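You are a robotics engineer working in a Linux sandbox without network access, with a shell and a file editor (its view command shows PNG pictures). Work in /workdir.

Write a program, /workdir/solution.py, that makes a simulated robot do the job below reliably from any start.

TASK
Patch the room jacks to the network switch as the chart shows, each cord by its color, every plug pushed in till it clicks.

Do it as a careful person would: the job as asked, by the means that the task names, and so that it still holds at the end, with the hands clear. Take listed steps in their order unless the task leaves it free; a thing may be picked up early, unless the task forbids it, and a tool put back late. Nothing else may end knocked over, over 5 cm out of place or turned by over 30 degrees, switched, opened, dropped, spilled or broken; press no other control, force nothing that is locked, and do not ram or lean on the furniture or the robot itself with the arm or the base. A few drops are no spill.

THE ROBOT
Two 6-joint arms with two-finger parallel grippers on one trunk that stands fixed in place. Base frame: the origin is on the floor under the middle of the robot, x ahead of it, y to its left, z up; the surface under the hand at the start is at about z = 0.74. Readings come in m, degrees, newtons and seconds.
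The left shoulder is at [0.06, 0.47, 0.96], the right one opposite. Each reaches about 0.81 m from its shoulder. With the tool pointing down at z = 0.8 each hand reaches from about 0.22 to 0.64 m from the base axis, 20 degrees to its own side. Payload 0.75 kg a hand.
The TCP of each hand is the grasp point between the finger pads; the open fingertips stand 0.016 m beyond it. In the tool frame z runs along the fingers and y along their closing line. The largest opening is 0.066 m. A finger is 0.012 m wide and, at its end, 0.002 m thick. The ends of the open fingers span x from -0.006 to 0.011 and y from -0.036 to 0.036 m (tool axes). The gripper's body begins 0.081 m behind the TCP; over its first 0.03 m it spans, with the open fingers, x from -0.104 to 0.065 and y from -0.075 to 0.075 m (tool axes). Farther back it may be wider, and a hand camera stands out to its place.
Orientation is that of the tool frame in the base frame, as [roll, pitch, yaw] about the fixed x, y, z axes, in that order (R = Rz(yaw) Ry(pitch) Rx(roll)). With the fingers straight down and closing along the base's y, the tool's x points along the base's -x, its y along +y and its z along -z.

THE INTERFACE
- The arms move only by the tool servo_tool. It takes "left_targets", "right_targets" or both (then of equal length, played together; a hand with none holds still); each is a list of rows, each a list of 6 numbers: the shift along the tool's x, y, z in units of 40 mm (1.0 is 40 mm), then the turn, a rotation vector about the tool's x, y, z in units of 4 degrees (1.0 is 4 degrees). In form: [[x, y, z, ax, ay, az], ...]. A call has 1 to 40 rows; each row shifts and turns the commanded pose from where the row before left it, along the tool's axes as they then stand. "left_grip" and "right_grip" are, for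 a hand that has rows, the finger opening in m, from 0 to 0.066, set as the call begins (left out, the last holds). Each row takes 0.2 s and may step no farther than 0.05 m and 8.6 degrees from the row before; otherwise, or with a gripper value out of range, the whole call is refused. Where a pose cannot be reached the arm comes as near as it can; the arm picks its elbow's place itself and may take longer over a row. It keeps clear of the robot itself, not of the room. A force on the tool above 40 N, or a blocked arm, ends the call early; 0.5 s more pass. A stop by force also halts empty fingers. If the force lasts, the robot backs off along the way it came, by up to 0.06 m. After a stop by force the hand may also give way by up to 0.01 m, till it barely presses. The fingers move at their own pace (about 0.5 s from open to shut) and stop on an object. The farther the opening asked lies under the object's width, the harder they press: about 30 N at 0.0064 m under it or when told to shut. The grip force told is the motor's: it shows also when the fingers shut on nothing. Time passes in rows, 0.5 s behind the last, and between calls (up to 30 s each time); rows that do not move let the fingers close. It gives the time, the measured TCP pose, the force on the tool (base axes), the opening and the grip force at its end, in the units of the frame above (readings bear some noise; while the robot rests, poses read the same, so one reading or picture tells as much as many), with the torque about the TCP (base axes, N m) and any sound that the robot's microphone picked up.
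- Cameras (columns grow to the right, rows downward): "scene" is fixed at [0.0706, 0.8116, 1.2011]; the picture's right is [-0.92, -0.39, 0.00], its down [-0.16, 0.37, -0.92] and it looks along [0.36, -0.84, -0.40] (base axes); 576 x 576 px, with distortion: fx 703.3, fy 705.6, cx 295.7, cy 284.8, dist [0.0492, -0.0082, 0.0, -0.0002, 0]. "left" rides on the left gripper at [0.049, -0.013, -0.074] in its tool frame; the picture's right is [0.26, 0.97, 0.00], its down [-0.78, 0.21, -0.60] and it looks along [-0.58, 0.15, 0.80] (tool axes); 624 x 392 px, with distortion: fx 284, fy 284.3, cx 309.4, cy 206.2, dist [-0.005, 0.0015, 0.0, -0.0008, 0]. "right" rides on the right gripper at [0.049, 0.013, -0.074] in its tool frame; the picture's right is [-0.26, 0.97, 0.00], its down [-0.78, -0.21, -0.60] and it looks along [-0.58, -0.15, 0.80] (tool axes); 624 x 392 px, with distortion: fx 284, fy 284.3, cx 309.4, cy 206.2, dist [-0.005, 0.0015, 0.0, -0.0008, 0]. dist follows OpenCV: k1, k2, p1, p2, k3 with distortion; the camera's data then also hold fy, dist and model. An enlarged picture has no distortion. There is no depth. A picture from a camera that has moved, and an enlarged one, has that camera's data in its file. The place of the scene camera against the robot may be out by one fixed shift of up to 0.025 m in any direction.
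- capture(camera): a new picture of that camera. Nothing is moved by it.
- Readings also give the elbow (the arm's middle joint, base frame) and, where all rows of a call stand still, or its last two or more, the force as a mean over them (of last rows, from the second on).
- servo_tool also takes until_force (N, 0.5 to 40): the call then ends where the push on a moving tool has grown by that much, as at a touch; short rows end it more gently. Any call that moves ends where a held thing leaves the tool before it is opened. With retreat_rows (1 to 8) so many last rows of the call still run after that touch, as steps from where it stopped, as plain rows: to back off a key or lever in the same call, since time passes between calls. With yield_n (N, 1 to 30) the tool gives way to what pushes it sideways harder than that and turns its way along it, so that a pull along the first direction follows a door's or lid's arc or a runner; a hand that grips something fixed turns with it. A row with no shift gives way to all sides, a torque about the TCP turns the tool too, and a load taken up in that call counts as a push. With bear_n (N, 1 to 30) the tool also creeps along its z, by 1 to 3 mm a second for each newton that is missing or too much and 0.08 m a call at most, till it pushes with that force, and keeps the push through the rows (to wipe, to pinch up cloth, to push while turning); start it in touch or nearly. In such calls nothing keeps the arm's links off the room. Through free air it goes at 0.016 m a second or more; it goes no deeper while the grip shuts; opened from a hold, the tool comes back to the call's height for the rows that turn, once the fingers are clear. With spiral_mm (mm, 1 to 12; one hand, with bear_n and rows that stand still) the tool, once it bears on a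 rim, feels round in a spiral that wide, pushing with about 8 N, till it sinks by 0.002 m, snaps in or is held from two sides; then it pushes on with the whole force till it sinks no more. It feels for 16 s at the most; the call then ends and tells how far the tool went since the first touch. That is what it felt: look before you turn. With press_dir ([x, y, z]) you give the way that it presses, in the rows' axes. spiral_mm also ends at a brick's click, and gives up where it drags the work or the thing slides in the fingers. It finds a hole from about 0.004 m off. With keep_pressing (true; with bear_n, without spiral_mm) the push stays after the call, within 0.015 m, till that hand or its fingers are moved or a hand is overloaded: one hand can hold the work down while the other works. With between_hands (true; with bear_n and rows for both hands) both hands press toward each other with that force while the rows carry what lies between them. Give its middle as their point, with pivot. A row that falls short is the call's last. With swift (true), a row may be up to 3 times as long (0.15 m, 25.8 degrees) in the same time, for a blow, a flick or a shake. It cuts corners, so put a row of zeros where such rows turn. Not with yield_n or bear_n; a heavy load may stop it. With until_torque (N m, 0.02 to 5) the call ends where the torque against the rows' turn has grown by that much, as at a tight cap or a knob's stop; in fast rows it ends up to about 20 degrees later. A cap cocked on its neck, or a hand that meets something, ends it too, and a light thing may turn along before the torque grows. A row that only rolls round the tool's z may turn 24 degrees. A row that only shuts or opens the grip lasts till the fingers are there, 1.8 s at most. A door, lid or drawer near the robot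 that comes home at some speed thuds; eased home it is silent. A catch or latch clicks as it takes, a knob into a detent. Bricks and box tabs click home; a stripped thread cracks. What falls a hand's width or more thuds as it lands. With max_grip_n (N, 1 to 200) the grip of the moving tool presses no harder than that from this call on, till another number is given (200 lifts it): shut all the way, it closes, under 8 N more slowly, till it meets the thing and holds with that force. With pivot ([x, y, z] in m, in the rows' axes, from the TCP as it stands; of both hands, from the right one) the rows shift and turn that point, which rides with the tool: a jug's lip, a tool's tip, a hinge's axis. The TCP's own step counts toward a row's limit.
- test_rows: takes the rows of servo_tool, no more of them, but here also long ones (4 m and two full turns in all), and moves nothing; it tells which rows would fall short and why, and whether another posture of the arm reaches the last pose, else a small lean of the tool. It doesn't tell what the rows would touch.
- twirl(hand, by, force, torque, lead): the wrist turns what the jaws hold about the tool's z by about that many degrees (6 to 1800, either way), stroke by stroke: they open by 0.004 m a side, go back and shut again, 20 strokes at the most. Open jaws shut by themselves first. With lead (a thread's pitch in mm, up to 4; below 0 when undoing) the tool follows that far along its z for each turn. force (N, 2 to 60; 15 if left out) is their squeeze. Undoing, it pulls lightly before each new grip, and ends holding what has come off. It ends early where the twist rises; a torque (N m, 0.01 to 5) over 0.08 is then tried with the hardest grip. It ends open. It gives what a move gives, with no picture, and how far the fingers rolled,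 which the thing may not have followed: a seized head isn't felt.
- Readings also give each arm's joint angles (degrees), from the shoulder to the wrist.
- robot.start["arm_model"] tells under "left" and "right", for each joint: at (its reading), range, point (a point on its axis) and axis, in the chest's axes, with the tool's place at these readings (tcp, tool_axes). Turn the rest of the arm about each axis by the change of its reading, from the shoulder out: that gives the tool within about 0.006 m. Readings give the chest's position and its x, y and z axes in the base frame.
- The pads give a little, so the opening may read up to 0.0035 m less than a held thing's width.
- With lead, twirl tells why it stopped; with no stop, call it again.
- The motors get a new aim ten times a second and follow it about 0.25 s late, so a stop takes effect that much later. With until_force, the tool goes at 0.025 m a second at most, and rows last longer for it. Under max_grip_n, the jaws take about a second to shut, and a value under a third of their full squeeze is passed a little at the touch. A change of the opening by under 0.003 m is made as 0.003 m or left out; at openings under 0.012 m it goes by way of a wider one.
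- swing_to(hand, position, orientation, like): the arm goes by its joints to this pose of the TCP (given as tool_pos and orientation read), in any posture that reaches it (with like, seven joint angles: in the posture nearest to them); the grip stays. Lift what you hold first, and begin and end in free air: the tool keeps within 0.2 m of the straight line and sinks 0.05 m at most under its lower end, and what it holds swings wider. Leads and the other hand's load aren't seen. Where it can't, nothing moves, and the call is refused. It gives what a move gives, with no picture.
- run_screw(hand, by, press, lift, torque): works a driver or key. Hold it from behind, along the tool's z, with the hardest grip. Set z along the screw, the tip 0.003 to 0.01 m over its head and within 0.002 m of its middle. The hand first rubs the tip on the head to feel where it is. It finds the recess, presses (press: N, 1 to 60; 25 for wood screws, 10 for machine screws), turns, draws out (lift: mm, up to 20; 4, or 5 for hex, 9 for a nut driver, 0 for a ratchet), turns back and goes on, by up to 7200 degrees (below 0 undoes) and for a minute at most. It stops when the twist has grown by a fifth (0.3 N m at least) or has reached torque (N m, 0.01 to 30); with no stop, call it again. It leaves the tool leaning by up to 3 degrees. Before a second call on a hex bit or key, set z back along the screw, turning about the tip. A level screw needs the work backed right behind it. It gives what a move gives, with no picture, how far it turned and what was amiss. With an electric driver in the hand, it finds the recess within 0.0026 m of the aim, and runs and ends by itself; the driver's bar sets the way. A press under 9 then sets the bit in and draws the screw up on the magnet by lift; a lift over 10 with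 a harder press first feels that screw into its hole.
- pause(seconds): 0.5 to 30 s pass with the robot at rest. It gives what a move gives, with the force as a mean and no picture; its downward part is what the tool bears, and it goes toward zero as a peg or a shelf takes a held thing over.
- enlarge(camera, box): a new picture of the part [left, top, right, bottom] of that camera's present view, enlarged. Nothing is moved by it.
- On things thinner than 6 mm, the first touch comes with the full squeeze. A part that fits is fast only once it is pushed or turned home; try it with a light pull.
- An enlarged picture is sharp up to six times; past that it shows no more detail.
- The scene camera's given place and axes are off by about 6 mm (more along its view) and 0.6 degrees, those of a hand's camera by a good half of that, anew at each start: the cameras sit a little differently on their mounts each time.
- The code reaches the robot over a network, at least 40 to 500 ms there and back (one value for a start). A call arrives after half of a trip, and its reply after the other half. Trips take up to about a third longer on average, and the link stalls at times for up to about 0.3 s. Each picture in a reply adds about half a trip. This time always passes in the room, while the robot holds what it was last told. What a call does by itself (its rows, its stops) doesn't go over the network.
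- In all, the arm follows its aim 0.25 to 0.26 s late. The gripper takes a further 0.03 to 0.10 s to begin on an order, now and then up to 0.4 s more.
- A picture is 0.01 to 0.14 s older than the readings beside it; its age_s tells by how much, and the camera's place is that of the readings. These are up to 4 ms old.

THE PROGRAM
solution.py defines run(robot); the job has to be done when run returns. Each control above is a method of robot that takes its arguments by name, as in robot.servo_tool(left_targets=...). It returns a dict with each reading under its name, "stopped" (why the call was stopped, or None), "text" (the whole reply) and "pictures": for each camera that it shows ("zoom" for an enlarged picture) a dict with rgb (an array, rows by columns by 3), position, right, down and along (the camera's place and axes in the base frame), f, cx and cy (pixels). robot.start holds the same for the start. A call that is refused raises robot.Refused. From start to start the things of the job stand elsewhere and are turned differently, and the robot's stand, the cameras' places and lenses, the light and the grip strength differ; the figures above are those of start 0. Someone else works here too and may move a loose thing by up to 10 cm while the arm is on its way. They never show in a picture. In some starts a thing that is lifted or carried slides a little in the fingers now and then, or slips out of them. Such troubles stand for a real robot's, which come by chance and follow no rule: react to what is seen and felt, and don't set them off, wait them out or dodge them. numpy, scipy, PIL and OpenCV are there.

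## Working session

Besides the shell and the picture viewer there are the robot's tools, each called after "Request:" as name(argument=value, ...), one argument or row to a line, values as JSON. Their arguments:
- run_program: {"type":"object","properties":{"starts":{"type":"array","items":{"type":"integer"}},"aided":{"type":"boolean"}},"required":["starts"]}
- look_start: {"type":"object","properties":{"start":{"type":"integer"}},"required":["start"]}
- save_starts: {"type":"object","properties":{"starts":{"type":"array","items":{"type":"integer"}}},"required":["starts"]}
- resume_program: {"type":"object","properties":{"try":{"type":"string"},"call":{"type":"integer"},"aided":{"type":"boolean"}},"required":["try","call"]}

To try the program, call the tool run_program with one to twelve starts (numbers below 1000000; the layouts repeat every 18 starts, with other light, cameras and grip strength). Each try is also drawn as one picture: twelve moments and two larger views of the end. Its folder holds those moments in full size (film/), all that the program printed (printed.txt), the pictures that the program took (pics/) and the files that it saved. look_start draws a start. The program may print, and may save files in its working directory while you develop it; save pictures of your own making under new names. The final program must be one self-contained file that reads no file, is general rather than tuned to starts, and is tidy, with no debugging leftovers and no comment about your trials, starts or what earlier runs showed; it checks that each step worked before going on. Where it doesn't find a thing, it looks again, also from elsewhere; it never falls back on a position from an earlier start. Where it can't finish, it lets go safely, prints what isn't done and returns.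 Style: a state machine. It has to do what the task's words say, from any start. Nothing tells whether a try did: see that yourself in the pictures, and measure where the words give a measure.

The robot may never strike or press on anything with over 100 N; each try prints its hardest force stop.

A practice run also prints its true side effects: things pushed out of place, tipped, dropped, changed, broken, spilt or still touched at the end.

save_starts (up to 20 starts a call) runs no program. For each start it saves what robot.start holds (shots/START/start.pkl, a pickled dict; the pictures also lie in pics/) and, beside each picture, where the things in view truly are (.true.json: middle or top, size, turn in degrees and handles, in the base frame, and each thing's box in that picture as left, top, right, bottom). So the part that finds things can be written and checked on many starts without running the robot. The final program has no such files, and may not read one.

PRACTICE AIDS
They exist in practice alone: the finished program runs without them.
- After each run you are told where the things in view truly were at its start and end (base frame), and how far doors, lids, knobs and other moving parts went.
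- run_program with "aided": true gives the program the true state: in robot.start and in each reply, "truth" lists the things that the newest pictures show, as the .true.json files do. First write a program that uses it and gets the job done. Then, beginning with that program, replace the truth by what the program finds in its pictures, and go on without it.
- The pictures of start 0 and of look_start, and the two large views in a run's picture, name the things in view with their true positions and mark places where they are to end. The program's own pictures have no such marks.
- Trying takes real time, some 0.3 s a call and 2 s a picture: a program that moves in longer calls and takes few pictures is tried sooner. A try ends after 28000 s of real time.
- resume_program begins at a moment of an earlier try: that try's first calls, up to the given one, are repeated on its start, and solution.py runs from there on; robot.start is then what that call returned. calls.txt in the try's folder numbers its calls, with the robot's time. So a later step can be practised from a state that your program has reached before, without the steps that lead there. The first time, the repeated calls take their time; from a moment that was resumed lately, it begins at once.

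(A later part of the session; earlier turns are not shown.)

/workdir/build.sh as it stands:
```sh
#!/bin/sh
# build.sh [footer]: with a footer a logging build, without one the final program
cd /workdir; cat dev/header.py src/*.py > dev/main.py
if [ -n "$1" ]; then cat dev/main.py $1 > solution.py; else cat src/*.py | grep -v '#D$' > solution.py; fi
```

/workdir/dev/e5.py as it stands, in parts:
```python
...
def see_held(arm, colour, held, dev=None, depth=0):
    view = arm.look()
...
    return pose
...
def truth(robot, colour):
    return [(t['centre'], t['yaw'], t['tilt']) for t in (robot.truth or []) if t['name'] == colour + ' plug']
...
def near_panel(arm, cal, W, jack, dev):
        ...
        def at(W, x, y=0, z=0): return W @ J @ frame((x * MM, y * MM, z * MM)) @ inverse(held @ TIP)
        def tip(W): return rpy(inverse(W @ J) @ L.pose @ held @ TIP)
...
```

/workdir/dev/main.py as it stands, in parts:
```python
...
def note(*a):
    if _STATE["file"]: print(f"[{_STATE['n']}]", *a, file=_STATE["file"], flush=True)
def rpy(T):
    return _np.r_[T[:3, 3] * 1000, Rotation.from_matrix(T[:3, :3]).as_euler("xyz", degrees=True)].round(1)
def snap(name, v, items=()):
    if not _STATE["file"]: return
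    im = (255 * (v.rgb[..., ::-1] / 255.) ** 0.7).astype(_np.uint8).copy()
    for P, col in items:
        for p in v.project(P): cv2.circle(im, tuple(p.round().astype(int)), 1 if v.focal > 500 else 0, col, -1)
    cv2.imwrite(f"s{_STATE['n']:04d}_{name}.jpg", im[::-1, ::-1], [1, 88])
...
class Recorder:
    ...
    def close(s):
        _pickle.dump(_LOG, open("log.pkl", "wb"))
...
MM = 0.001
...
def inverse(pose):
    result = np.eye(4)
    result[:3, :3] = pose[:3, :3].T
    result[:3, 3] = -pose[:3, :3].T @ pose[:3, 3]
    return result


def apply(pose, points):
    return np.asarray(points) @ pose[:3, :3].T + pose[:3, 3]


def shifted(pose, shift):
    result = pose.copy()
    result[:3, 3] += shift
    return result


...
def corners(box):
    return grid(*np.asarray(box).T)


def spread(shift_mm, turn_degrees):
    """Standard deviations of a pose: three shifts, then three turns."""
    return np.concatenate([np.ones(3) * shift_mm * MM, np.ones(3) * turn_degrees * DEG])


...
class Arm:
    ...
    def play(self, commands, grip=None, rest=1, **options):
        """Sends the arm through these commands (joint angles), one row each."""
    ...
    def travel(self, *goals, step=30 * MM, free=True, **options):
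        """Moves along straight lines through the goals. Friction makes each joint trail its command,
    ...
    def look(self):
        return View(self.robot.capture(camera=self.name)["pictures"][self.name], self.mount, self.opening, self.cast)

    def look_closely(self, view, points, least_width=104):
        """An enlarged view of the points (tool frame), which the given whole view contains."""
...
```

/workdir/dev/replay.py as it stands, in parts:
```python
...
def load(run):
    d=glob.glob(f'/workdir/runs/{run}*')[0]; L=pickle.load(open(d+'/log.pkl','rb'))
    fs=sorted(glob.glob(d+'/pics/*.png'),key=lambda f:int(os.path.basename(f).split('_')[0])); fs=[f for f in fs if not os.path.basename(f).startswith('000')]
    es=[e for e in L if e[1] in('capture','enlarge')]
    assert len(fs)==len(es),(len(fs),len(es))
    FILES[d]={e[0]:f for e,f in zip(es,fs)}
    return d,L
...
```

```bash
cd /workdir && cat src/30_arm.py dev/lib3.py dev/e5.py
```

```text
# ---------------------------------------------------------------- arms

UPPER_ARM, FOREARM, HAND = np.array([0.0596, 0, 0.3]), 0.3, 0.2
JOINT_LOW = np.array([-172, -100, 16, -140, 10, -170]) * DEG
JOINT_HIGH = np.array([172, 68.5, 172, 140, 122, 170]) * DEG
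JOINT_PLAY = np.array([0.15, 0.95, 0.45, 0.1, 0.15, 0.1]) * DEG
JOINT_SAG = np.array([0, -0.4, 0.15, 0, -0.1, 0]) * DEG
TRAIL_LEARNING = np.array([0.6, 0.7, 0.6, 0, 0.4, 0])
FINGERS_DOWN = np.diag([-1.0, 1.0, -1.0, 1.0])
WIDE_OPEN = 66 * MM


def leaning(position, yaw=0.0, pitch=0.0):
    """A tool pose with the fingers down, leaning by the pitch toward the heading given as yaw."""
    return frame(position, 0, -pitch, yaw) @ FINGERS_DOWN


def facing(tool):
    """The heading of a tool pose, as leaning takes it."""
    return np.arctan2(-tool[0, 1], tool[1, 1]) / DEG


def turn_y(angle):
    return np.array([[np.cos(angle), 0, np.sin(angle)], [0, 1, 0], [-np.sin(angle), 0, np.cos(angle)]])


def turn_z(angle):
    return np.array([[np.cos(angle), -np.sin(angle), 0], [np.sin(angle), np.cos(angle), 0], [0, 0, 1]])


class Arm:
    """An arm with its hand camera. Poses are true ones: its readings, less their known errors."""

    def __init__(self, robot, name):
        self.robot, self.name, self.side = robot, name, 1 if name == "left" else -1
        start = robot.start
        self.shoulder = np.add(start["chest position"], start["arm_model"][name]["point"][1]).round(2)
        self.errors = np.zeros(12)
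        self.take(start)
        self.command, self.trail = self.joints.copy(), JOINT_SAG + np.array([-JOINT_PLAY, JOINT_PLAY])
        picture = start["pictures"][name]
        self.mount, self.cast = inverse(self.forward(self.joints)) @ camera_pose(picture), (0.0, 0.0)
        self.cast = View(picture, self.mount, self.opening).finger_cast()
        self.mount = inverse(fit_fingers([View(picture, self.mount, self.opening, self.cast)])[0]) @ self.mount

    def take(self, reply):
        angles = np.delete(reply[self.name + "_joint angles"], 2) * DEG * [-self.side, 1, 1, -self.side, 1, -self.side]
        self.joints = self.solve(frame(reply[self.name + "_tool_pos"], *reply[self.name + "_orientation"]), angles)
        self.opening = reply[self.name + "_grip_width"]
        self.force = np.array(reply.get(self.name + "_mean force", reply[self.name + "_contact_force"]))
        self.reply = reply

    def forward(self, joints):
        base = turn_z(joints[0])
        forearm = base @ turn_y(joints[1] + joints[2])
        pose = np.eye(4)
        pose[:3, :3] = forearm @ turn_z(joints[3]) @ turn_y(joints[4]) @ turn_z(joints[5])
        pose[:3, 3] = self.shoulder + base @ turn_y(joints[1]) @ UPPER_ARM + FOREARM * forearm[:, 2] + HAND * pose[:3, 2]
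        return pose

    def solve(self, pose, like=None):
        """The joint angles of a pose as it is read, with the wrist bent down or nearest to the given angles."""
        wrist = pose[:3, 3] - HAND * pose[:3, 2] - self.shoulder
        upper, crank = np.linalg.norm(UPPER_ARM), np.arctan2(UPPER_ARM[0], UPPER_ARM[2])
        bend = np.arccos(np.clip((wrist @ wrist - upper ** 2 - FOREARM ** 2) / (2 * upper * FOREARM), -1, 1))
        waist = np.arctan2(wrist[1], wrist[0])
        lift = np.arctan2(np.hypot(*wrist[:2]), wrist[2]) - np.arctan2(FOREARM * np.sin(bend), upper + FOREARM * np.cos(bend))
        hand = (turn_z(waist) @ turn_y(lift + bend)).T @ pose[:3, :3]
        joints = np.array([waist, lift - crank, bend + crank, np.arctan2(hand[1, 2], hand[0, 2]),
                           np.arccos(np.clip(hand[2, 2], -1, 1)), np.arctan2(hand[2, 1], -hand[2, 0])])
        if like is None:
            return joints
        flipped = joints * [1, 1, 1, 1, -1, 1] + [0, 0, 0, np.pi, 0, np.pi]
        return like + min((wrap((each - like) / DEG) * DEG for each in (joints, flipped)), key=np.linalg.norm)

    def pose_at(self, joints, errors):
        return self.forward(joints + errors[:6]) @ from_vector(errors[6:])

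    def joints_for(self, pose, like=None):
        like = None if like is None else like + self.errors[:6]
        return self.solve(pose @ inverse(from_vector(self.errors[6:])), like) - self.errors[:6]

    @property
    def pose(self):
        return self.pose_at(self.joints, self.errors)

    def margin(self, poses):
        """How far, in degrees, the joints stay within their ranges at all of the poses."""
        joints = np.array([self.joints_for(pose) for pose in poses])
        return np.minimum(joints - JOINT_LOW, JOINT_HIGH - joints).min() / DEG

    def play(self, commands, grip=None, rest=1, **options):
        """Sends the arm through these commands (joint angles), one row each."""
        poses = [self.forward(joints) for joints in [self.command, *commands]]
        rows = []
        for before, after in zip(poses, poses[1:]):
            change = to_vector(inverse(before) @ after)
            count = int(max(1, np.ceil(np.linalg.norm(change[:3]) / 0.048), np.ceil(np.linalg.norm(change[3:]) / DEG / 8.4)))
            between = [before @ from_vector(change * k / count) for k in range(count + 1)]
            rows += [(to_vector(inverse(a) @ b) / spread(40, 4)).tolist() for a, b in zip(between, between[1:])]
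        rows += [[0.0] * 6] * rest
        if grip is not None:
            options[self.name + "_grip"] = float(np.clip(grip, 0, WIDE_OPEN))
        for first in range(0, len(rows), 40):
            reply = self.robot.servo_tool(**{self.name + "_targets": rows[first:first + 40]}, **options)
            self.take(reply)
            if reply["stopped"] or "out of reach" in reply["text"]:
                self.command = self.joints + JOINT_SAG
                note("CUT", self.name, reply["stopped"], extra(reply))  #D
                return False
        self.command = self.solve(poses[-1], self.joints)
        return True

    def track(self, start, goal, step=30 * MM):
        """Joint angles that take the TCP straight from the start angles to the goal, the wrist turning evenly."""
        end = self.joints_for(goal, start)
        if abs(end - start).max() > 25 * DEG:
            end = self.joints_for(goal)
        origin = self.pose_at(start, self.errors)[:3, 3]
        count = int(np.ceil(max(np.linalg.norm(goal[:3, 3] - origin) / step, abs(end - start).max() / DEG / 7, 1)))
        track = []
        for share in np.arange(1, count + 1) / count:
            between = start + share * (end - start)
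            pose = self.pose_at(between, self.errors)
            pose[:3, 3] = origin + share * (goal[:3, 3] - origin)
            track.append(self.joints_for(pose, between))
        return track

    def travel(self, *goals, step=30 * MM, free=True, **options):
        """Moves along straight lines through the goals. Friction makes each joint trail its command,
        so it is led by as much as it last trailed in free air when it went that way."""
        track = [self.joints]
        for goal in goals:
            track += self.track(track[-1], goal, step)
        lead, commands = self.command - self.joints, []
        for joints, change in zip(track[1:], np.diff(track, axis=0)):
            lead = np.where(change > 0.03 * DEG, self.trail[1], np.where(change < -0.03 * DEG, self.trail[0], lead))
            commands.append(np.minimum(joints + lead, JOINT_HIGH + 1.4 * DEG))
        done = self.play(commands, **options)
        if done and free:
            for way, sign in enumerate((-1, 1)):
                telling = (sign * change > 0.1 * DEG) * TRAIL_LEARNING
                self.trail[way] += telling * np.clip(self.command - self.joints - self.trail[way], -0.4 * DEG, 0.4 * DEG)
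        note("   travel", self.name, "miss", ((self.pose - goals[-1])[:3, 3] / MM).round(1), "dq", (change / DEG).round(2), "lag", ((self.command - self.joints) / DEG).round(2))  #D
        return done

    def settle(self, goal, tolerance=1.0 * MM, tries=4, weights=(1, 1, 1)):
        """Nudges the joints till the TCP is read at the goal. Returns the distance that is left."""
        wanted = self.joints_for(goal, self.joints)
        for attempt in range(tries + 1):
            left = np.linalg.norm((self.pose - goal)[:3, 3] * weights)
            note("   settle", ((self.pose - goal)[:3, 3] / MM).round(1), "miss", ((wanted - self.joints) / DEG).round(2), "lag", ((self.command - self.joints) / DEG).round(2))  #D
            if left < tolerance or attempt == tries:
                return left
            miss = wanted - self.joints
            lead = self.command - self.joints - JOINT_SAG
            lead = np.sign(miss) * np.maximum(np.sign(miss) * lead, 0.7 * JOINT_PLAY)
            nudged = np.where(abs(miss) > 0.05 * DEG, wanted + JOINT_SAG + lead, self.command)
            nudged[3:] = self.command[3:] + 0.6 * miss[3:]
            self.play([nudged])

    def look(self):
        return View(self.robot.capture(camera=self.name)["pictures"][self.name], self.mount, self.opening, self.cast)

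    def look_closely(self, view, points, least_width=104):
        """An enlarged view of the points (tool frame), which the given whole view contains."""
        pixels = view.project(points)
        low, high = np.maximum(pixels.min(0), 0), np.minimum(pixels.max(0), view.size)
        size = np.minimum(max(least_width, *(high - low) * view.size[0] / view.size) * view.size / view.size[0], view.size)
        corner = np.clip((low + high - size) / 2, 0, view.size - size)
        box = [int(round(value)) for value in (*corner, *(corner + size))]
        return View(self.robot.enlarge(camera=self.name, box=box)["pictures"]["zoom"], self.mount, self.opening, self.cast)


class Calibration:
    """Learns the panel's place and each arm's reading errors from sightings of the panel."""

    ARM_SPREAD = np.concatenate([np.full(6, 2 * DEG), spread(4, 1.5)])

    def __init__(self, arms, panel):
        self.arms = arms
        self.state = np.concatenate([panel[:2, 3], [heading(panel) * DEG], np.zeros(24)])
        self.covariance = np.diag(np.concatenate([[0.1, 0.1, 10 * DEG], self.ARM_SPREAD, self.ARM_SPREAD]) ** 2)

    @staticmethod
    def panel_in(state):
        return frame((state[0], state[1], JACK_Z), yaw=state[2] / DEG)

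    @property
    def panel(self):
        return self.panel_in(self.state)

    def learn(self, arm, seen):
        """Takes in a sighting: the panel's pose in that arm's tool frame."""
        first = 3 + 12 * self.arms.index(arm)
        own = slice(first, first + 12)

        def misfit(state):
            return to_vector(inverse(arm.pose_at(arm.joints, state[own])) @ self.panel_in(state) @ inverse(seen))

        note("   calib misfit", arm.name, (misfit(self.state) / spread(1, 1)).round(1))  #D
        self.covariance[own, own] += np.diag((0.06 * self.ARM_SPREAD) ** 2)
        state = self.state
        for _ in range(2):
            error = misfit(state)
            jacobian = np.column_stack([(misfit(state + 1e-5 * axis) - error) / 1e-5 for axis in np.eye(len(state))])
            doubt = jacobian @ self.covariance @ jacobian.T + np.diag(spread(2, 0.8) ** 2)
            gain = self.covariance @ jacobian.T @ np.linalg.inv(doubt)
            state = self.state - gain @ (error + jacobian @ (self.state - state))
        self.state, self.covariance = state, self.covariance - gain @ jacobian @ self.covariance
        for index, each in enumerate(self.arms):
            each.errors = state[3 + 12 * index:15 + 12 * index]

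def find_panel(arms):
    arm = arms[0]
    for y in (0.15, 0.3, 0.0):
        arm.travel(leaning((0.32, y, 0.90), 0, 40), rest=2)
        view = arm.look(); tool = arm.pose
        rows = jack_rows(view, tool); note('rows', [(len(r), b) for r, b in rows]); snap('find', view)
        for places, blue in rows:
            if len(places) == len(SWITCH_JACKS if blue else ROOM_JACKS):
                seen = panel_from_row(view, tool, places, blue)
                seen, share, n = fit_pose([view], lambda v, p: panel_outline(v, range(11)), seen, spread(15, 4), (2, 1.2, .6, .3))
                note('panel', rpy(tool @ seen), share, n)
                if share > 0.6: return arm, seen
def see_panel(arm, cal, wide=14, zoom=None, empty=range(11)):
    view = arm.look(); P = inverse(arm.pose) @ cal.panel; views = [view]
    if zoom is not None: views.append(arm.look_closely(view, apply(P, zoom)))
    P = best_shift(view, jack_edges(view, empty, 2 * MM), P, grid([-8, 0, 8], np.arange(-wide, wide + .1, .75), np.arange(-wide, wide + .1, .75)) * MM)
    P, share, n = fit_pose(views, lambda v, p: panel_outline(v, empty), P, spread(15, 4), (2, 1.2, .6, .3))
    note('see', arm.name, rpy(arm.pose @ P), round(share, 2), n)
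    snap('panel', views[-1], [(apply(P, np.vstack([e.points for e in panel_outline(view, empty)])), (0, 0, 255))])
    return P, share, views
def plugs_in(arm, cal, colour):
    view, tool = arm.look(), arm.pose; found = []
    for place in boot_places(view, tool, colour, (0.36, tool[1, 3]), (0.2, 0.35)):
        if apply(inverse(cal.panel), place)[0] > -5 * MM: continue
        pose, rating = match_plug(view, tool, colour, place, range(0, 360, 10))
        if rating < 0.45: continue
        close = arm.look_closely(view, apply(pose, corners([[-.045, -.02, -.01], [.025, .02, .01]])))
        pose, share = fit_lying_plug(close, colour, pose)
        rating = rate_plug(close, colour, pose, np.zeros((1, 3)))[0]
        note('plug', colour, rpy(tool @ pose), round(share, 2), round(rating, 2)); snap('plug', close, [(plugpts(close, pose), (0, 255, 255))])
        if rating > 0.65: found.append(level(tool @ pose))
    snap('scan', view)
    return found
def level(pose): return frame(pose[:3, 3], yaw=heading(pose))
def grasp_pose(pitch, back=3.5 * MM, above=3.5 * MM):
    tool = leaning((0, 0, 0), 0, pitch)
    return shifted(tool, [-back - apply(tool, TIP_FRONT)[0], 0, BOOT[0, 2] + above - min(apply(tool, [TIP_FRONT, TIP_BACK])[:, 2])])
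def see_plug(arm, colour, plug, wide):
    view, tool = arm.look(), arm.pose; pose = inverse(tool) @ plug
    close = arm.look_closely(view, apply(pose, corners([[-.04, -.012 - wide, -.01], [.02 + wide, .012 + wide, .01]])))
    steps = np.linspace(-wide, wide, 9); shifts = grid(steps, steps, steps)
    rating = rate_plug(view, colour, pose, shifts) - np.linalg.norm(shifts, axis=1)
    pose = shifted(pose, shifts[rating.argmax()])
    pose, share = fit_lying_plug(close, colour, pose)
    rating = rate_plug(close, colour, pose, np.zeros((1, 3)))[0]
    note('see plug', rpy(tool @ pose), round(share, 2), round(rating, 2)); snap('plug', close, [(plugpts(close, pose), (0, 255, 255))])
    return tool @ pose
def see_held(arm, colour, held, dev=None, depth=0):
    view = arm.look()
    close = arm.look_closely(view, apply(held, np.array([[-.039, -.005, -.006], [-.039, .005, -.006], [.016, -.009, .007], [.016, .009, .007]])))
    pose, share = fit_held_plug(close, held, depth)
    note('held', rpy(grasp_pose(PITCH) @ pose), round(share, 2), round(rate_plug(close, colour, pose, np.zeros((1, 3)))[0], 2)); snap('held', close, [(plugpts(close, pose), (0, 255, 255))])
    return pose
def pick(arm, colour, plug, pitch):
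    G = grasp_pose(pitch)
    arm.travel(shifted(plug @ G, (0, 0, 0.09)), shifted(plug @ G, (0, 0, 0.04)), grip=0.05)
    plug = level(see_plug(arm, colour, plug, 14 * MM))
    goal = shifted(plug @ G, (0, 0, 0.018)); arm.travel(goal, grip=0.03); arm.settle(goal, 2 * MM)
    plug = level(see_plug(arm, colour, plug, 4 * MM))
    goal = plug @ G; arm.travel(goal, step=6 * MM); arm.settle(goal, 1.2 * MM)
    seen = see_plug(arm, colour, plug, 3 * MM); note('before closing', rpy(inverse(level(seen) @ G) @ arm.pose), arm.force)
    arm.play([], grip=0, rest=4); note('closed', arm.opening, arm.reply[arm.name + '_grasp_force'], arm.force)
    held = inverse(arm.pose) @ level(seen); held[1, 3] = 0
    held = see_held(arm, colour, held, spread((2, 1, 2), (3, 3, 3)))
    arm.travel(shifted(arm.pose, (0, 0, 0.045)), step=15 * MM)
    return see_held(arm, colour, held, spread((2, 1, 2), (3, 3, 3)))
def truth(robot, colour):
    return [(t['centre'], t['yaw'], t['tilt']) for t in (robot.truth or []) if t['name'] == colour + ' plug']
PITCH = 18

def find_panel(arms):
    arm = arms[0]
    for y in (0.15, 0.3, 0.0):
        arm.travel(leaning((0.32, y, 0.90), 0, 40), rest=2)
        view = arm.look(); tool = arm.pose
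        rows = jack_rows(view, tool); note('rows', [(len(r), b) for r, b in rows]); snap('find', view)
        for places, blue in rows:
            if len(places) == len(SWITCH_JACKS if blue else ROOM_JACKS):
                seen = panel_from_row(view, tool, places, blue)
                seen, share, n = fit_pose([view], lambda v, p: panel_outline(v, range(11)), seen, spread(15, 4), (2, 1.2, .6, .3))
                note('panel', rpy(tool @ seen), share, n)
                if share > 0.6: return arm, seen
def see_panel(arm, cal, wide=14, zoom=None, empty=range(11)):
    view = arm.look(); P = inverse(arm.pose) @ cal.panel; views = [view]
    if zoom is not None: views.append(arm.look_closely(view, apply(P, zoom)))
    P = best_shift(view, jack_edges(view, empty, 2 * MM), P, grid([-8, 0, 8], np.arange(-wide, wide + .1, .75), np.arange(-wide, wide + .1, .75)) * MM)
    P, share, n = fit_pose(views, lambda v, p: panel_outline(v, empty), P, spread(15, 4), (2, 1.2, .6, .3))
    note('see', arm.name, rpy(arm.pose @ P), round(share, 2), n)
    snap('panel', views[-1], [(apply(P, np.vstack([e.points for e in panel_outline(view, empty)])), (0, 0, 255))])
    return P, share, views
def plugs_in(arm, cal, colour):
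    view, tool = arm.look(), arm.pose; found = []
    for place in boot_places(view, tool, colour, (0.36, tool[1, 3]), (0.2, 0.35)):
        if apply(inverse(cal.panel), place)[0] > -5 * MM: continue
        pose, rating = match_plug(view, tool, colour, place, range(0, 360, 10))
        if rating < 0.45: continue
        close = arm.look_closely(view, apply(pose, corners([[-.045, -.02, -.01], [.025, .02, .01]])))
        pose, share = fit_lying_plug(close, colour, pose)
        rating = rate_plug(close, colour, pose, np.zeros((1, 3)))[0]
        note('plug', colour, rpy(tool @ pose), round(share, 2), round(rating, 2)); snap('plug', close, [(plugpts(close, pose), (0, 255, 255))])
        if rating > 0.65: found.append(level(tool @ pose))
    snap('scan', view)
    return found
def level(pose): return frame(pose[:3, 3], yaw=heading(pose))
def grasp_pose(pitch, back=3.5 * MM, above=3.5 * MM):
    tool = leaning((0, 0, 0), 0, pitch)
    return shifted(tool, [-back - apply(tool, TIP_FRONT)[0], 0, BOOT[0, 2] + above - min(apply(tool, [TIP_FRONT, TIP_BACK])[:, 2])])
def see_plug(arm, colour, plug, wide):
    view, tool = arm.look(), arm.pose; pose = inverse(tool) @ plug
    close = arm.look_closely(view, apply(pose, corners([[-.04, -.012 - wide, -.01], [.02 + wide, .012 + wide, .01]])))
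    steps = np.linspace(-wide, wide, 9); shifts = grid(steps, steps, steps)
    rating = rate_plug(view, colour, pose, shifts) - np.linalg.norm(shifts, axis=1)
    pose = shifted(pose, shifts[rating.argmax()])
    pose, share = fit_lying_plug(close, colour, pose)
    rating = rate_plug(close, colour, pose, np.zeros((1, 3)))[0]
    note('see plug', rpy(tool @ pose), round(share, 2), round(rating, 2)); snap('plug', close, [(plugpts(close, pose), (0, 255, 255))])
    return tool @ pose
def see_held(arm, colour, held, dev=None, depth=0):
    view = arm.look()
    close = arm.look_closely(view, apply(held, np.array([[-.039, -.005, -.006], [-.039, .005, -.006], [.016, -.009, .007], [.016, .009, .007]])))
    pose, share = fit_held_plug(close, held, depth)
    note('held', rpy(grasp_pose(PITCH) @ pose), round(share, 2), round(rate_plug(close, colour, pose, np.zeros((1, 3)))[0], 2)); snap('held', close, [(plugpts(close, pose), (0, 255, 255))])
    return pose
def pick(arm, colour, plug, pitch):
    G = grasp_pose(pitch)
    arm.travel(shifted(plug @ G, (0, 0, 0.09)), shifted(plug @ G, (0, 0, 0.04)), grip=0.05)
    plug = level(see_plug(arm, colour, plug, 14 * MM))
    goal = shifted(plug @ G, (0, 0, 0.018)); arm.travel(goal, grip=0.03); arm.settle(goal, 2 * MM)
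    plug = level(see_plug(arm, colour, plug, 4 * MM))
    goal = plug @ G; arm.travel(goal, step=6 * MM); arm.settle(goal, 1.2 * MM)
    seen = see_plug(arm, colour, plug, 3 * MM); note('before closing', rpy(inverse(level(seen) @ G) @ arm.pose), arm.force)
    arm.play([], grip=0, rest=4); note('closed', arm.opening, arm.reply[arm.name + '_grasp_force'], arm.force)
    held = inverse(arm.pose) @ level(seen); held[1, 3] = 0
    held = see_held(arm, colour, held, spread((2, 1, 2), (3, 3, 3)))
    arm.travel(shifted(arm.pose, (0, 0, 0.045)), step=15 * MM)
    return see_held(arm, colour, held, spread((2, 1, 2), (3, 3, 3)))
def truth(robot, colour):
    return [(t['centre'], t['yaw'], t['tilt']) for t in (robot.truth or []) if t['name'] == colour + ' plug']
PITCH = 18
def near_panel(arm, cal, W, jack, dev):
    y = JACK_Y[jack]; J = frame((0, y, 0))
    view = arm.look(); P = inverse(arm.pose) @ W
    close = arm.look_closely(view, apply(P @ J, [[0, -.016, -.007], [0, .016, -.007], [0, .016, .02], [0, -.016, .02]]))
    def outline(v, p):
        es = panel_outline(v, range(11))
        for e in es: e.points = e.points - [0, y, 0]
        return es
    Q, share, n = fit_pose([view, close], outline, P @ J, dev, (2, 1.2, .6, .3, .3) if dev[0] > .002 else (.8, .5, .3, .3))
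    note('near', rpy(inverse(P @ J) @ Q), round(share, 2), n)
    snap('panel', close, [(apply(Q, np.vstack([e.points for e in outline(view, Q)])), (0, 0, 255))])
    return arm.pose @ Q @ inverse(J)
def run(robot):
    robot = Recorder(robot)
    try:
        arms = L, R = [Arm(robot, n) for n in ('left', 'right')]
        R.travel(leaning((0.28, -0.38, 1.0)))
        arm, seen = find_panel(arms)
        cal = Calibration(arms, arm.pose @ seen); cal.learn(arm, seen)
        for p, yaw, pitch in (((-0.07, 0.1, 0.06), 0, 20), ((-0.1, 0.15, 0.08), -30, 10), ((-0.14, 0.1, 0.16), 0, 0)):
            L.travel(cal.panel @ leaning(p, yaw, pitch), rest=2); P, sh, _ = see_panel(L, cal); cal.learn(L, P)
        plugs = plugs_in(L, cal, 'red'); plug = max(plugs, key=lambda p: p[0, 3])
        held = pick(L, 'red', plug, PITCH)
        jack = 1; J = frame((0, JACK_Y[jack], 0)); TIP = frame((NOSE[1, 0], 0, 0))
        def at(W, x, y=0, z=0): return W @ J @ frame((x * MM, y * MM, z * MM)) @ inverse(held @ TIP)
        def tip(W): return rpy(inverse(W @ J) @ L.pose @ held @ TIP)
        L.travel(at(cal.panel, -35), step=15 * MM)
        P, sh, _ = see_panel(L, cal, 10); cal.learn(L, P); W = L.pose @ P
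        for trial, (y, z) in enumerate(((0, 0), (0, 0), (0, 0), (1, 0), (-1, 0), (0, 1), (0, -1), (0, 0))):
            note('TRIAL', trial, y, z)
            L.travel(at(W, -20, y, z), step=10 * MM); held = see_held(L, 'red', held)
            L.travel(at(W, -14, y, z)); W = near_panel(L, cal, W, jack, spread(3, .5))
            L.travel(at(W, -9, y, z)); W = near_panel(L, cal, W, jack, spread(.7, .3))
            for x in (-5, -2, 1, 3.5, 6):
                L.travel(at(W, x, y, z), free=x < 0); note('TIP', x, tip(W), L.force)
            held = see_held(L, 'red', held, depth=.003); note('END', tip(W), truth(robot, 'red')[-1:])
    finally: robot.close()
```

```bash
cd /workdir && python3 - <<'E'
s=open('dev/e5.py').read()
i=s.index("        for trial, (y, z)")
s=s[:i]+'''        y = z = 0
        L.travel(at(W, -20, y, z), step=10 * MM); held = see_held(L, 'red', held)
        L.travel(at(W, -14, y, z)); W = near_panel(L, cal, W, jack, spread(3, .5))
        L.travel(at(W, -9, y, z)); W = near_panel(L, cal, W, jack, spread(.7, .3))
        h0 = held
        for x in (-5, -2, 1, 3.5, 6, 8, 10, 12, 14, 16, 18, 20, 22, 24):
            L.travel(at(W, x, y, z), free=x < 0); note('TIP', x, tip(W), L.force)
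            if x >= 6:
                h = see_held(L, 'red', held, depth=.003); note('   H', rpy(inverse(held) @ h), truth(robot, 'red')[-1:])
                if abs(L.force[0]) > 45: break
        L.play([], grip=0.022, rest=3); v = L.look(); snap('open', v); note('open', tip(W), L.force, truth(robot, 'red'))
        L.travel(shifted(L.pose, (-0.01, 0, 0.03)), step=10 * MM); v = L.look(); snap('up', v); note(truth(robot, 'red'))
        c = L.look_closely(v, apply(inverse(L.pose) @ W @ J, corners([[-.045, -.02, -.01], [.0, .02, .01]]))); snap('upz', c)
    finally: robot.close()
'''
open('dev/e6.py','w').write(s)
E
./build.sh dev/e6.py
```

```text
(no output)
```

Request:
run_program(
  starts=[0],
  aided=true,
)

```text
start 0: the program ran to its end; ended at 72 s after 82 calls; force stops 4, the hardest at 40 N; side effects: none; picture: runs/013_start0/film.png
truly, at the start (base frame, m): blue patch cord middle [0.338, -0.068, 0.743]; blue plug middle [0.263, 0.029, 0.746], turned 21.0 degrees; blue plug middle [0.306, 0.053, 0.746], turned 24.0 degrees; red patch cord middle [0.307, 0.31, 0.744]; red plug middle [0.361, 0.202, 0.746], turned -141.0 degrees; red plug middle [0.399, 0.222, 0.746], turned -143.0 degrees; green patch cord middle [0.352, -0.078, 0.746]; green plug middle [0.389, 0.04, 0.747], turned -29.0 degrees; green plug middle [0.431, 0.019, 0.747], turned -29.0 degrees; yellow patch cord middle [0.256, 0.265, 0.743]; yellow plug middle [0.247, 0.138, 0.746], turned -176.0 degrees; yellow plug middle [0.293, 0.148, 0.746], turned -170.0 degrees; beige star tile middle [0.37, -0.285, 0.745], turned -89.0 degrees; black and red corner tile middle [0.46, -0.285, 0.745], turned -88.0 degrees; black border strip middle [0.285, -0.315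, 0.747], turned -90.0 degrees; plain red tile middle [0.55, -0.285, 0.745], turned -2.0 degrees
truly, at the end (base frame, m): blue patch cord middle [0.338, -0.068, 0.743]; blue plug middle [0.263, 0.029, 0.746], turned 21.0 degrees; blue plug middle [0.306, 0.053, 0.746], turned 24.0 degrees; red patch cord middle [0.312, 0.29, 0.756]; red plug middle [0.372, 0.188, 0.746], turned -128.0 degrees; red plug middle [0.448, 0.27, 0.789], turned -90.0 degrees; green patch cord middle [0.352, -0.078, 0.746]; green plug middle [0.389, 0.04, 0.747], turned -29.0 degrees; green plug middle [0.431, 0.019, 0.747], turned -29.0 degrees; yellow patch cord middle [0.256, 0.265, 0.743]; yellow plug middle [0.247, 0.138, 0.746], turned -176.0 degrees; yellow plug middle [0.293, 0.148, 0.746], turned -170.0 degrees; green tile spacer middle [0.295, -0.428, 0.753], turned -90.0 degrees; black border strip middle [0.285, -0.315, 0.747], turned -90.0 degrees; green tile spacer middle [0.295, -0.481, 0.753], turned -90.0 degrees; plain red tile middle [0.37, -0.37, 0.745], turned -3.0 degrees
```

```bash
cd /workdir && grep -v "travel\|settle" runs/013_start0/log.txt | tail -60; ls runs/013_start0 | tail -20; cat tmp/j.py
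```

```text
[11] plug red [399.8 215.1 748.2   1.6  -0.4 -52.5] 0.89 0.91
[12] plug red [362.2 194.8 747.9   0.2  -0.8 -50.9] 0.88 0.93
[15] see plug [400.6 214.1 748.5  -0.6  -0.5 -52.6] 0.91 0.96
[20] see plug [400.2 214.4 747.7  -0.4   0.1 -52.6] 0.89 0.96
[26] see plug [400.3 214.1 747.1  -0.8  -0.6 -52.5] 0.88 0.95
[26] before closing [ 0.8  0.4 -0.1 -0.4  0.1  0.1] [-1.8  0.4 -7. ]
[27] closed 0.0129 29.9 [-3.08  0.2  -3.03]
[29] held [ 0.4  0.2  0.  -1.1 -0.2  0.2] 0.87 0.99
[32] held [ 0.7  0.2 -0.2 -1.2 -0.5  0.1] 0.87 0.99
[34] see left [461.9 125.4 790.7  -0.2   0.3   0.7] 0.94 66
[34]    calib misfit left [ 1.4  0.8  0.1 -0.1 -0.3  0.4]
[37] held [ 0.9  0.2 -0.4 -0.4 -0.6 -0.1] 0.87 0.87
[40] near [-0.3  0.5 -0.2  0.3 -0.  -0.3] 0.97 121
[43] near [-0.3 -0.2 -0.   0.  -0.1  0.1] 0.72 76
[44] TIP -5 [-4.8  0.5  0.3  0.1  0.1  0.1] [-10.8   6.5   2.3]
[45] TIP -2 [-2.5  0.1 -0.1  0.   0.1  0. ] [-10.2   6.2   4.5]
[46] TIP 1 [ 0.5  0.3 -0.5  0.   0.  -0.1] [-11.9   7.1   2.1]
[47] TIP 3.5 [ 2.2 -0.  -0.9  0.   0.1  0. ] [-14.    6.7   3.6]
[48] TIP 6 [ 3.4 -0.3 -0.9  0.2  0.4  0.1] [-16.    7.4   5.2]
[50] held [ 1.   0.5  0.3  0.8 -4.4  0.4] 0.81 0.87
[50]    H [ 0.1  0.2  0.7  1.2 -3.8  0.5] [([0.444, 0.27, 0.789], -90.0, 92)]
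[51] TIP 8 [ 4.2 -0.4 -0.9  0.2  0.4  0.1] [-19.    9.5   6.2]
[53] held [ 0.6  0.2  0.6 -0.1 -3.6 -0. ] 0.81 0.87
[53]    H [-0.2 -0.   0.9  0.3 -3.   0.1] [([0.445, 0.27, 0.789], -90.0, 92)]
[54] TIP 10 [ 6.3 -0.1 -0.9  0.3  0.4  0.2] [-21.2  10.8   5.5]
[56] held [ 0.6  0.2  0.6 -0.  -3.6  0. ] 0.81 0.87
[56]    H [-0.2 -0.   1.   0.3 -3.   0.1] [([0.447, 0.27, 0.789], -90.0, 92)]
[57] TIP 12 [ 6.5 -0.1 -0.9  0.4  0.5  0.4] [-25.4  12.1   9.6]
[59] held [ 0.6  0.2  0.6  0.  -3.9  0. ] 0.81 0.87
[59]    H [-0.2  0.   1.   0.4 -3.3  0.2] [([0.447, 0.27, 0.789], -90.0, 92)]
[60] TIP 14 [ 7.3 -0.4 -1.2  0.4  0.8  0.4] [-30.3  14.   13.3]
[62] held [ 0.6  0.2  0.6  0.  -4.   0.1] 0.83 0.87
[62]    H [-0.2 -0.   1.   0.4 -3.4  0.2] [([0.447, 0.27, 0.789], -90.0, 92)]
[63] TIP 16 [ 7.4 -0.3 -1.3  0.5  1.   0.3] [-31.8  14.3  14.1]
[65] held [ 0.8  0.4  0.4  1.4 -2.5  0.6] 0.81 0.87
[65]    H [-0.   0.2  0.7  1.7 -1.9  0.8] [([0.448, 0.27, 0.789], -90.0, 92)]
[66]   !! ['stops so far: 1, the hardest at 40 N', 'stopped in row 2 (left hand): the force on the tool passed its limit at 40 N (the readings are from after the stop); the commanded pose is now the measured one']
[66] CUT left stopped in row 2 (left hand): the force on the tool passed its limit at 40 N (the readings are from after the stop); the commanded pose is now the measured one ['stops so far: 1, the hardest at 40 N', 'stopped in row 2 (left hand): the force on the tool passed its limit at 40 N (the readings are from after the stop); the commanded pose is now the measured one']
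[66] TIP 18 [ 7.5 -0.4 -1.6  0.6  1.4  0.3] [-3.6  1.6  4.1]
[68] held [ 0.4  0.2  1.  -0.5 -5.2  0. ] 0.83 0.87
[68]    H [-0.4 -0.1  1.4 -0.1 -4.6  0.2] [([0.448, 0.27, 0.789], -90.0, 93)]
[69]   !! ['stops so far: 2, the hardest at 40 N', 'stopped in row 2 (left hand): the force on the tool passed its limit at 40 N (the readings are from after the stop); the commanded pose is now the measured one']
[69] CUT left stopped in row 2 (left hand): the force on the tool passed its limit at 40 N (the readings are from after the stop); the commanded pose is now the measured one ['stops so far: 2, the hardest at 40 N', 'stopped in row 2 (left hand): the force on the tool passed its limit at 40 N (the readings are from after the stop); the commanded pose is now the measured one']
[69] TIP 20 [ 8.  -0.2 -2.3  0.6  1.4  0.2] [-4.1  2.6  3.6]
[71] held [ 0.3  0.4  1.3  0.5 -6.7  0.5] 0.84 0.88
[71]    H [-0.5  0.2  1.7  0.9 -6.1  0.6] [([0.448, 0.27, 0.789], -90.0, 94)]
[72]   !! ['stops so far: 3, the hardest at 40 N', 'stopped in row 2 (left hand): the force on the tool passed its limit at 40 N (the readings are from after the stop); the commanded pose is now the measured one']
[72] CUT left stopped in row 2 (left hand): the force on the tool passed its limit at 40 N (the readings are from after the stop); the commanded pose is now the measured one ['stops so far: 3, the hardest at 40 N', 'stopped in row 2 (left hand): the force on the tool passed its limit at 40 N (the readings are from after the stop); the commanded pose is now the measured one']
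[72] TIP 22 [ 8.7 -0.4 -2.9  0.7  1.8  0.2] [-0.4 -0.5  4.5]
[74] held [-0.6  0.4  1.9  0.4 -7.   0.6] 0.87 0.89
[74]    H [-1.4  0.1  2.3  0.8 -6.4  0.7] [([0.448, 0.27, 0.788], -90.0, 94)]
[75]   !! ['stops so far: 4, the hardest at 40 N', 'stopped in row 2 (left hand): the force on the tool passed its limit at 40 N (the readings are from after the stop); the commanded pose is now the measured one']
[75] CUT left stopped in row 2 (left hand): the force on the tool passed its limit at 40 N (the readings are from after the stop); the commanded pose is now the measured one ['stops so far: 4, the hardest at 40 N', 'stopped in row 2 (left hand): the force on the tool passed its limit at 40 N (the readings are from after the stop); the commanded pose is now the measured one']
[75] TIP 24 [ 9.9 -0.2 -3.7  0.7  1.9  0.1] [-0.7 -0.5  2.8]
[77] held [-1.8  0.3  2.7 -0.7 -6.6  0.6] 0.84 0.89
[77]    H [-2.6  0.   3.1 -0.3 -6.   0.7] [([0.448, 0.27, 0.788], -89.0, 94)]
[78]   !! ['stops so far: 4, the hardest at 40 N']
[79] open [10.2  0.3 -3.4  0.8  1.8  0.2] [ 2.7  -1.43  1.  ] [([0.372, 0.188, 0.746], -128.0, 90), ([0.448, 0.27, 0.789], -90.0, 92)]
[80]   !! ['stops so far: 4, the hardest at 40 N']
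[81] [([0.372, 0.188, 0.746], -128.0, 90), ([0.448, 0.27, 0.789], -90.0, 92)]
s0029_held.jpg
s0032_held.jpg
s0034_panel.jpg
s0037_held.jpg
s0040_panel.jpg
s0043_panel.jpg
s0050_held.jpg
s0053_held.jpg
s0056_held.jpg
s0059_held.jpg
s0062_held.jpg
s0065_held.jpg
s0068_held.jpg
s0071_held.jpg
s0074_held.jpg
s0077_held.jpg
s0079_open.jpg
s0081_up.jpg
s0082_upz.jpg
solution.py
import sys,cv2,glob,numpy as np
# j.py run cols scale call-number-or-pattern ... : montage of a run's debug pictures
d=glob.glob(f'/workdir/runs/{sys.argv[1]}*')[0]; cols=int(sys.argv[2]); sc=float(sys.argv[3]); ims=[]
for a in sys.argv[4:]:
    if a.startswith('p'): sys.path.insert(0,'/workdir/dev'); import replay; replay.FILES or replay.load(sys.argv[1]); fs=[replay.FILES[d][int(a[1:])]]
    elif a.isdigit(): fs=sorted(glob.glob(f'{d}/s{int(a):04d}_*.jpg'))
    else: fs=sorted(glob.glob(f'{d}/{a}'))
    for f in fs:
        im=cv2.imread(f)
        if '/pics/' in f:
            im=(255*(im/255.)**.7).astype(np.uint8)
            if im.shape[0]!=im.shape[1]: im=im[::-1,::-1].copy()
        if sc!=1: im=cv2.resize(im,None,fx=sc,fy=sc,interpolation=cv2.INTER_AREA if sc<1 else cv2.INTER_CUBIC)
        cv2.putText(im,f.split('/')[-1][:-4],(3,14),0,0.5,(0,255,255),1); ims.append(im)
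H=max(i.shape[0] for i in ims);W=max(i.shape[1] for i in ims); rows=(len(ims)+cols-1)//cols
M=np.zeros((rows*H,cols*W,3),np.uint8)
for k,i in enumerate(ims): M[k//cols*H:k//cols*H+i.shape[0],k%cols*W:k%cols*W+i.shape[1]]=i
cv2.imwrite('/workdir/tmp/m.png',M)
```

```bash
cd /workdir && python3 tmp/j.py 013 2 1 50 56 65 77 79 82 && grep -n -i "click\|sound\|heard" runs/013_start0/calls.txt | head; sed -n 44,70p runs/013_start0/calls.txt | cut -c1-250
```

```text
44 46.8 s servo_tool
45 47.8 s servo_tool
46 48.9 s servo_tool
47 50.0 s servo_tool
48 51.1 s servo_tool
49 51.2 s capture
50 51.5 s enlarge
51 52.8 s servo_tool
52 53.0 s capture
53 53.2 s enlarge
54 54.5 s servo_tool
55 54.7 s capture
56 55.0 s enlarge
57 56.2 s servo_tool
58 56.4 s capture
59 56.7 s enlarge
60 57.9 s servo_tool
61 58.1 s capture
62 58.4 s enlarge
63 59.6 s servo_tool
64 59.8 s capture
65 60.1 s enlarge
66 61.5 s servo_tool
67 61.7 s capture
68 62.0 s enlarge
69 63.4 s servo_tool
70 63.5 s capture
```

View /workdir/tmp/m.png

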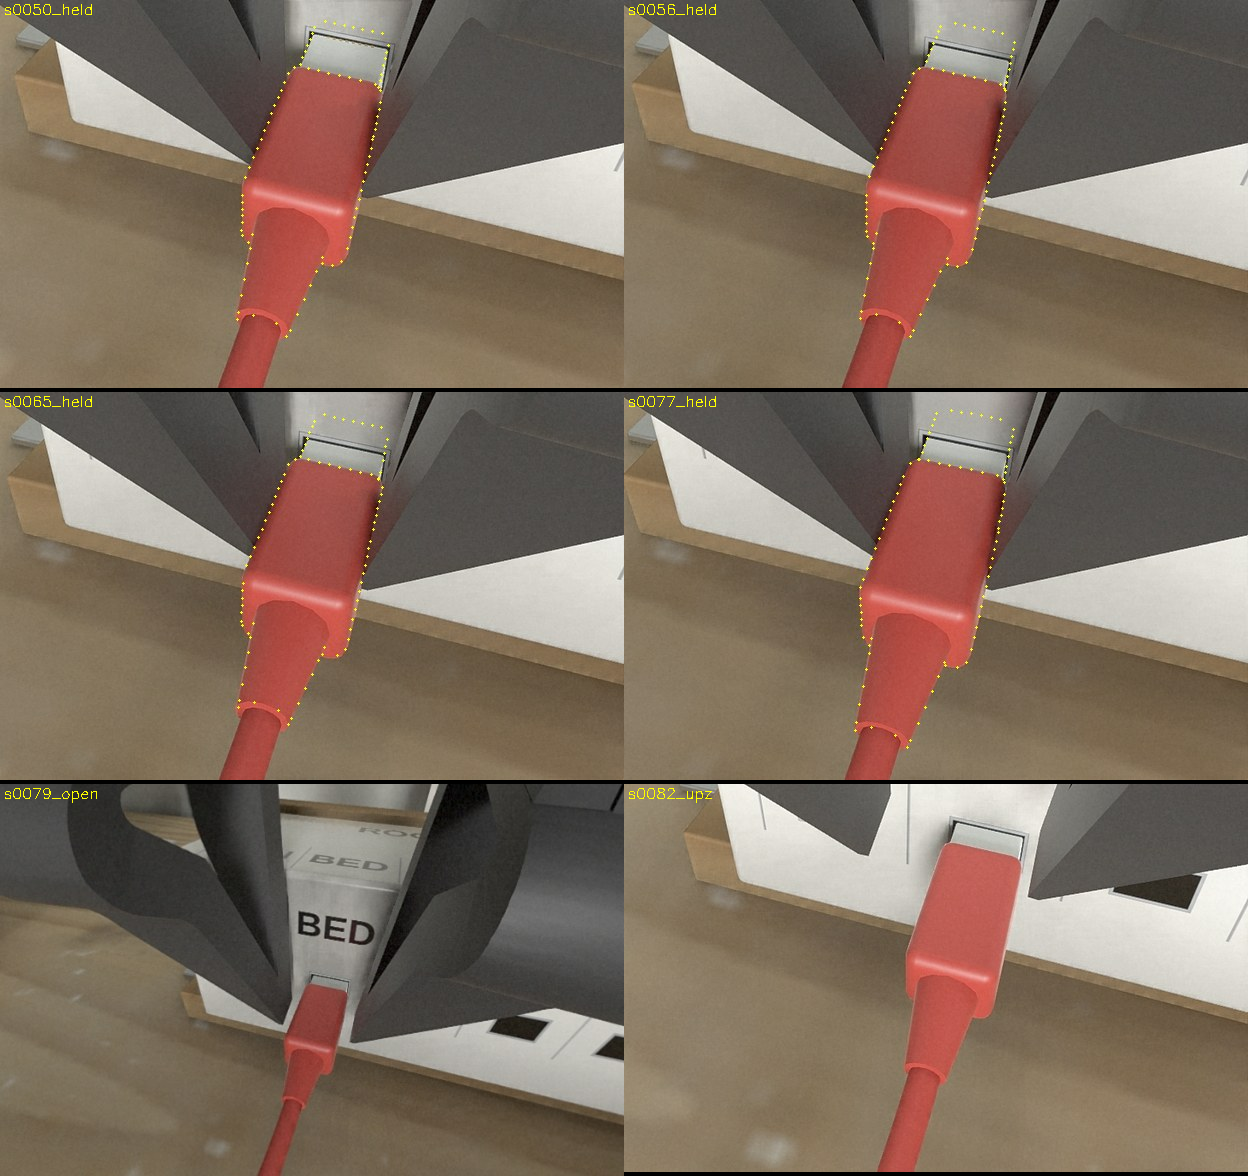

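```bash
cd /workdir && python3 - <<'E'
import pickle
L=pickle.load(open('runs/013_start0/log.pkl','rb'))
keys=set()
for n,name,k,q in L:
    if name=='keep': continue
    keys|=set(q.keys())
print(keys)
for n,name,k,q in L:
    if n in (54,57,63,66) : print(n,name,q['text'])
print([t for t in L[-1][3].get('truth',[]) if 'red' in t['name']])
E
ls runs/013_start0 | head -20; cat runs/013_start0/printed.txt
```

```text
{'2.15 times; it has an f, cx and cy of its own', "right joints allow a turn about the tool's z of", 'stopped', "left joints allow a turn about the tool's z of", '1.84 times; it has an f, cx and cy of its own', 'right_orientation', '2.31 times; it has an f, cx and cy of its own', 'right_torque', 'right_mean force', 'left_tool_pos', '2.39 times; it has an f, cx and cy of its own', 'chest position', 'right_joint angles', 'arm_model', 'right_tool_pos', 'stops so far', '2.25 times; it has an f, cx and cy of its own', 'text', '4.67 times; it has an f, cx and cy of its own', '1.87 times; it has an f, cx and cy of its own', 'left_grasp_force', 'truth', 'left_joint angles', 'left_torque', 'taken', 'chest axes', 'right_grasp_force', 'left_mean force', '5.39 times; it has an f, cx and cy of its own', 'stopped in row 2 (left hand)', 'right_elbow', 't', 'left_orientation', 'left_grip_width', 'pictures', 'left_contact_force', 'left_elbow', '5.47 times; it has an f, cx and cy of its own', 'right_contact_force', 'right_grip_width', '2.29 times; it has an f, cx and cy of its own', '5.32 times; it has an f, cx and cy of its own'}
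54 servo_tool t: 54.5
left_tool_pos: [0.4475, 0.2661, 0.8042]
left_orientation: [-179.2, 18.0, -176.8]
left_contact_force: [-21.2, 10.8, 5.5]
left_torque: [-0.22, -0.25, -0.1]
left_grip_width: 0.0129
left_grasp_force: 30.0
left_joint angles: [32.1, 24.0, 0.0, 112.0, -19.4, 30.2, 50.8]
left_elbow: [0.2087, 0.376, 1.2099]
right_tool_pos: [0.277, -0.3809, 1.0011]
right_orientation: [179.0, 0.4, 179.8]
right_contact_force: [2.2, 0.6, 0.1]
right_torque: [0.03, -0.02, -0.03]
right_grip_width: 0.0659
right_grasp_force: 0.0
right_joint angles: [21.7, -23.0, 0.0, 124.3, 0.8, 78.0, 21.7]
right_elbow: [0.0019, -0.4931, 1.259]
left joints allow a turn about the tool's z of: [220.0, -120.0]
chest position: [-0.0, -0.0002, 0.96]
chest axes: [[1.0, 0.0, 0.0003], [0.0, 1.0, 0.0], [-0.0003, 0.0, 1.0]]
57 servo_tool t: 56.2
left_tool_pos: [0.4478, 0.2661, 0.8042]
left_orientation: [-179.3, 17.9, -176.7]
left_contact_force: [-25.4, 12.1, 9.6]
left_torque: [-0.25, -0.22, -0.09]
left_grip_width: 0.0129
left_grasp_force: 30.0
left_joint angles: [32.1, 24.1, 0.0, 111.8, -19.3, 30.4, 50.7]
left_elbow: [0.2099, 0.3758, 1.2098]
right_tool_pos: [0.277, -0.3809, 1.0011]
right_orientation: [179.0, 0.4, 179.8]
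right_contact_force: [2.7, 1.2, -0.5]
right_torque: [-0.02, -0.03, -0.03]
right_grip_width: 0.0659
right_grasp_force: 0.0
right_joint angles: [21.7, -23.0, 0.0, 124.3, 0.8, 78.0, 21.7]
right_elbow: [0.0019, -0.4931, 1.259]
left joints allow a turn about the tool's z of: [220.0, -120.0]
chest position: [-0.0002, -0.0002, 0.96]
chest axes: [[1.0, 0.0, 0.0004], [0.0, 1.0, 0.0], [-0.0004, 0.0, 1.0]]
63 servo_tool t: 59.6
left_tool_pos: [0.4488, 0.2659, 0.804]
left_orientation: [-179.5, 17.5, -176.8]
left_contact_force: [-31.8, 14.3, 14.1]
left_torque: [-0.25, -0.24, -0.08]
left_grip_width: 0.0129
left_grasp_force: 30.0
left_joint angles: [32.0, 24.3, 0.0, 111.3, -18.7, 31.1, 50.0]
left_elbow: [0.211, 0.376, 1.2089]
right_tool_pos: [0.2769, -0.3809, 1.0012]
right_orientation: [179.0, 0.5, 179.8]
right_contact_force: [2.1, 1.3, -0.4]
right_torque: [-0.06, -0.01, -0.05]
right_grip_width: 0.0659
right_grasp_force: 0.1
right_joint angles: [21.7, -23.0, 0.0, 124.3, 0.8, 78.0, 21.7]
right_elbow: [0.0019, -0.4931, 1.259]
left joints allow a turn about the tool's z of: [220.0, -120.0]
chest position: [-0.0003, -0.0002, 0.96]
chest axes: [[1.0, 0.0, 0.0006], [0.0, 1.0, 0.0], [-0.0006, 0.0, 1.0]]
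66 servo_tool t: 61.5
left_tool_pos: [0.449, 0.2658, 0.8038]
left_orientation: [-179.6, 17.1, -176.8]
left_contact_force: [-3.6, 1.6, 4.1]
left_torque: [-0.14, -0.25, -0.05]
left_grip_width: 0.0129
left_grasp_force: 30.0
left_joint angles: [32.0, 24.5, 0.0, 110.9, -18.2, 31.6, 49.5]
left_elbow: [0.2121, 0.3748, 1.208]
right_tool_pos: [0.2769, -0.3809, 1.0012]
right_orientation: [179.0, 0.5, 179.8]
right_contact_force: [4.3, 2.1, 2.7]
right_torque: [-0.12, 0.31, 0.02]
right_grip_width: 0.0659
right_grasp_force: 0.1
right_joint angles: [21.7, -23.0, 0.0, 124.3, 0.8, 78.0, 21.7]
right_elbow: [0.0019, -0.4931, 1.259]
left joints allow a turn about the tool's z of: [220.0, -120.0]
chest position: [-0.0, -0.0002, 0.96]
chest axes: [[1.0, 0.0, 0.0003], [0.0, 1.0, 0.0], [-0.0003, 0.0, 1.0]]
stops so far: 1, the hardest at 40 N
stopped in row 2 (left hand): the force on the tool passed its limit at 40 N (the readings are from after the stop); the commanded pose is now the measured one
[{'name': 'red patch cord', 'centre': [0.312, 0.29, 0.756], 'corners': [[0.264, 0.355, 0.748], [0.243, 0.326, 0.745], [0.354, 0.201, 0.746], [0.426, 0.269, 0.788]], 'top_z': 0.788}, {'name': 'red plug', 'centre': [0.372, 0.188, 0.746], 'size': [0.014, 0.013, 0.049], 'yaw': -128.0, 'tilt': 90, 'foot_top_z': [0.74, 0.753]}, {'name': 'red plug', 'centre': [0.448, 0.27, 0.789], 'size': [0.014, 0.013, 0.049], 'yaw': -90.0, 'tilt': 92, 'foot_top_z': [0.782, 0.797]}, {'name': 'plain red tile', 'centre': [0.37, -0.37, 0.745], 'size': [0.052, 0.052, 0.011], 'yaw': -3.0, 'tilt': 0, 'foot_top_z': [0.74, 0.751]}]
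calls.txt
film
film.png
log.pkl
log.txt
pics
printed.txt
s0003_find.jpg
s0005_panel.jpg
s0007_panel.jpg
s0009_panel.jpg
s0011_plug.jpg
s0012_plug.jpg
s0012_scan.jpg
s0015_plug.jpg
s0020_plug.jpg
s0026_plug.jpg
s0029_held.jpg
s0032_held.jpg
s0034_panel.jpg
```

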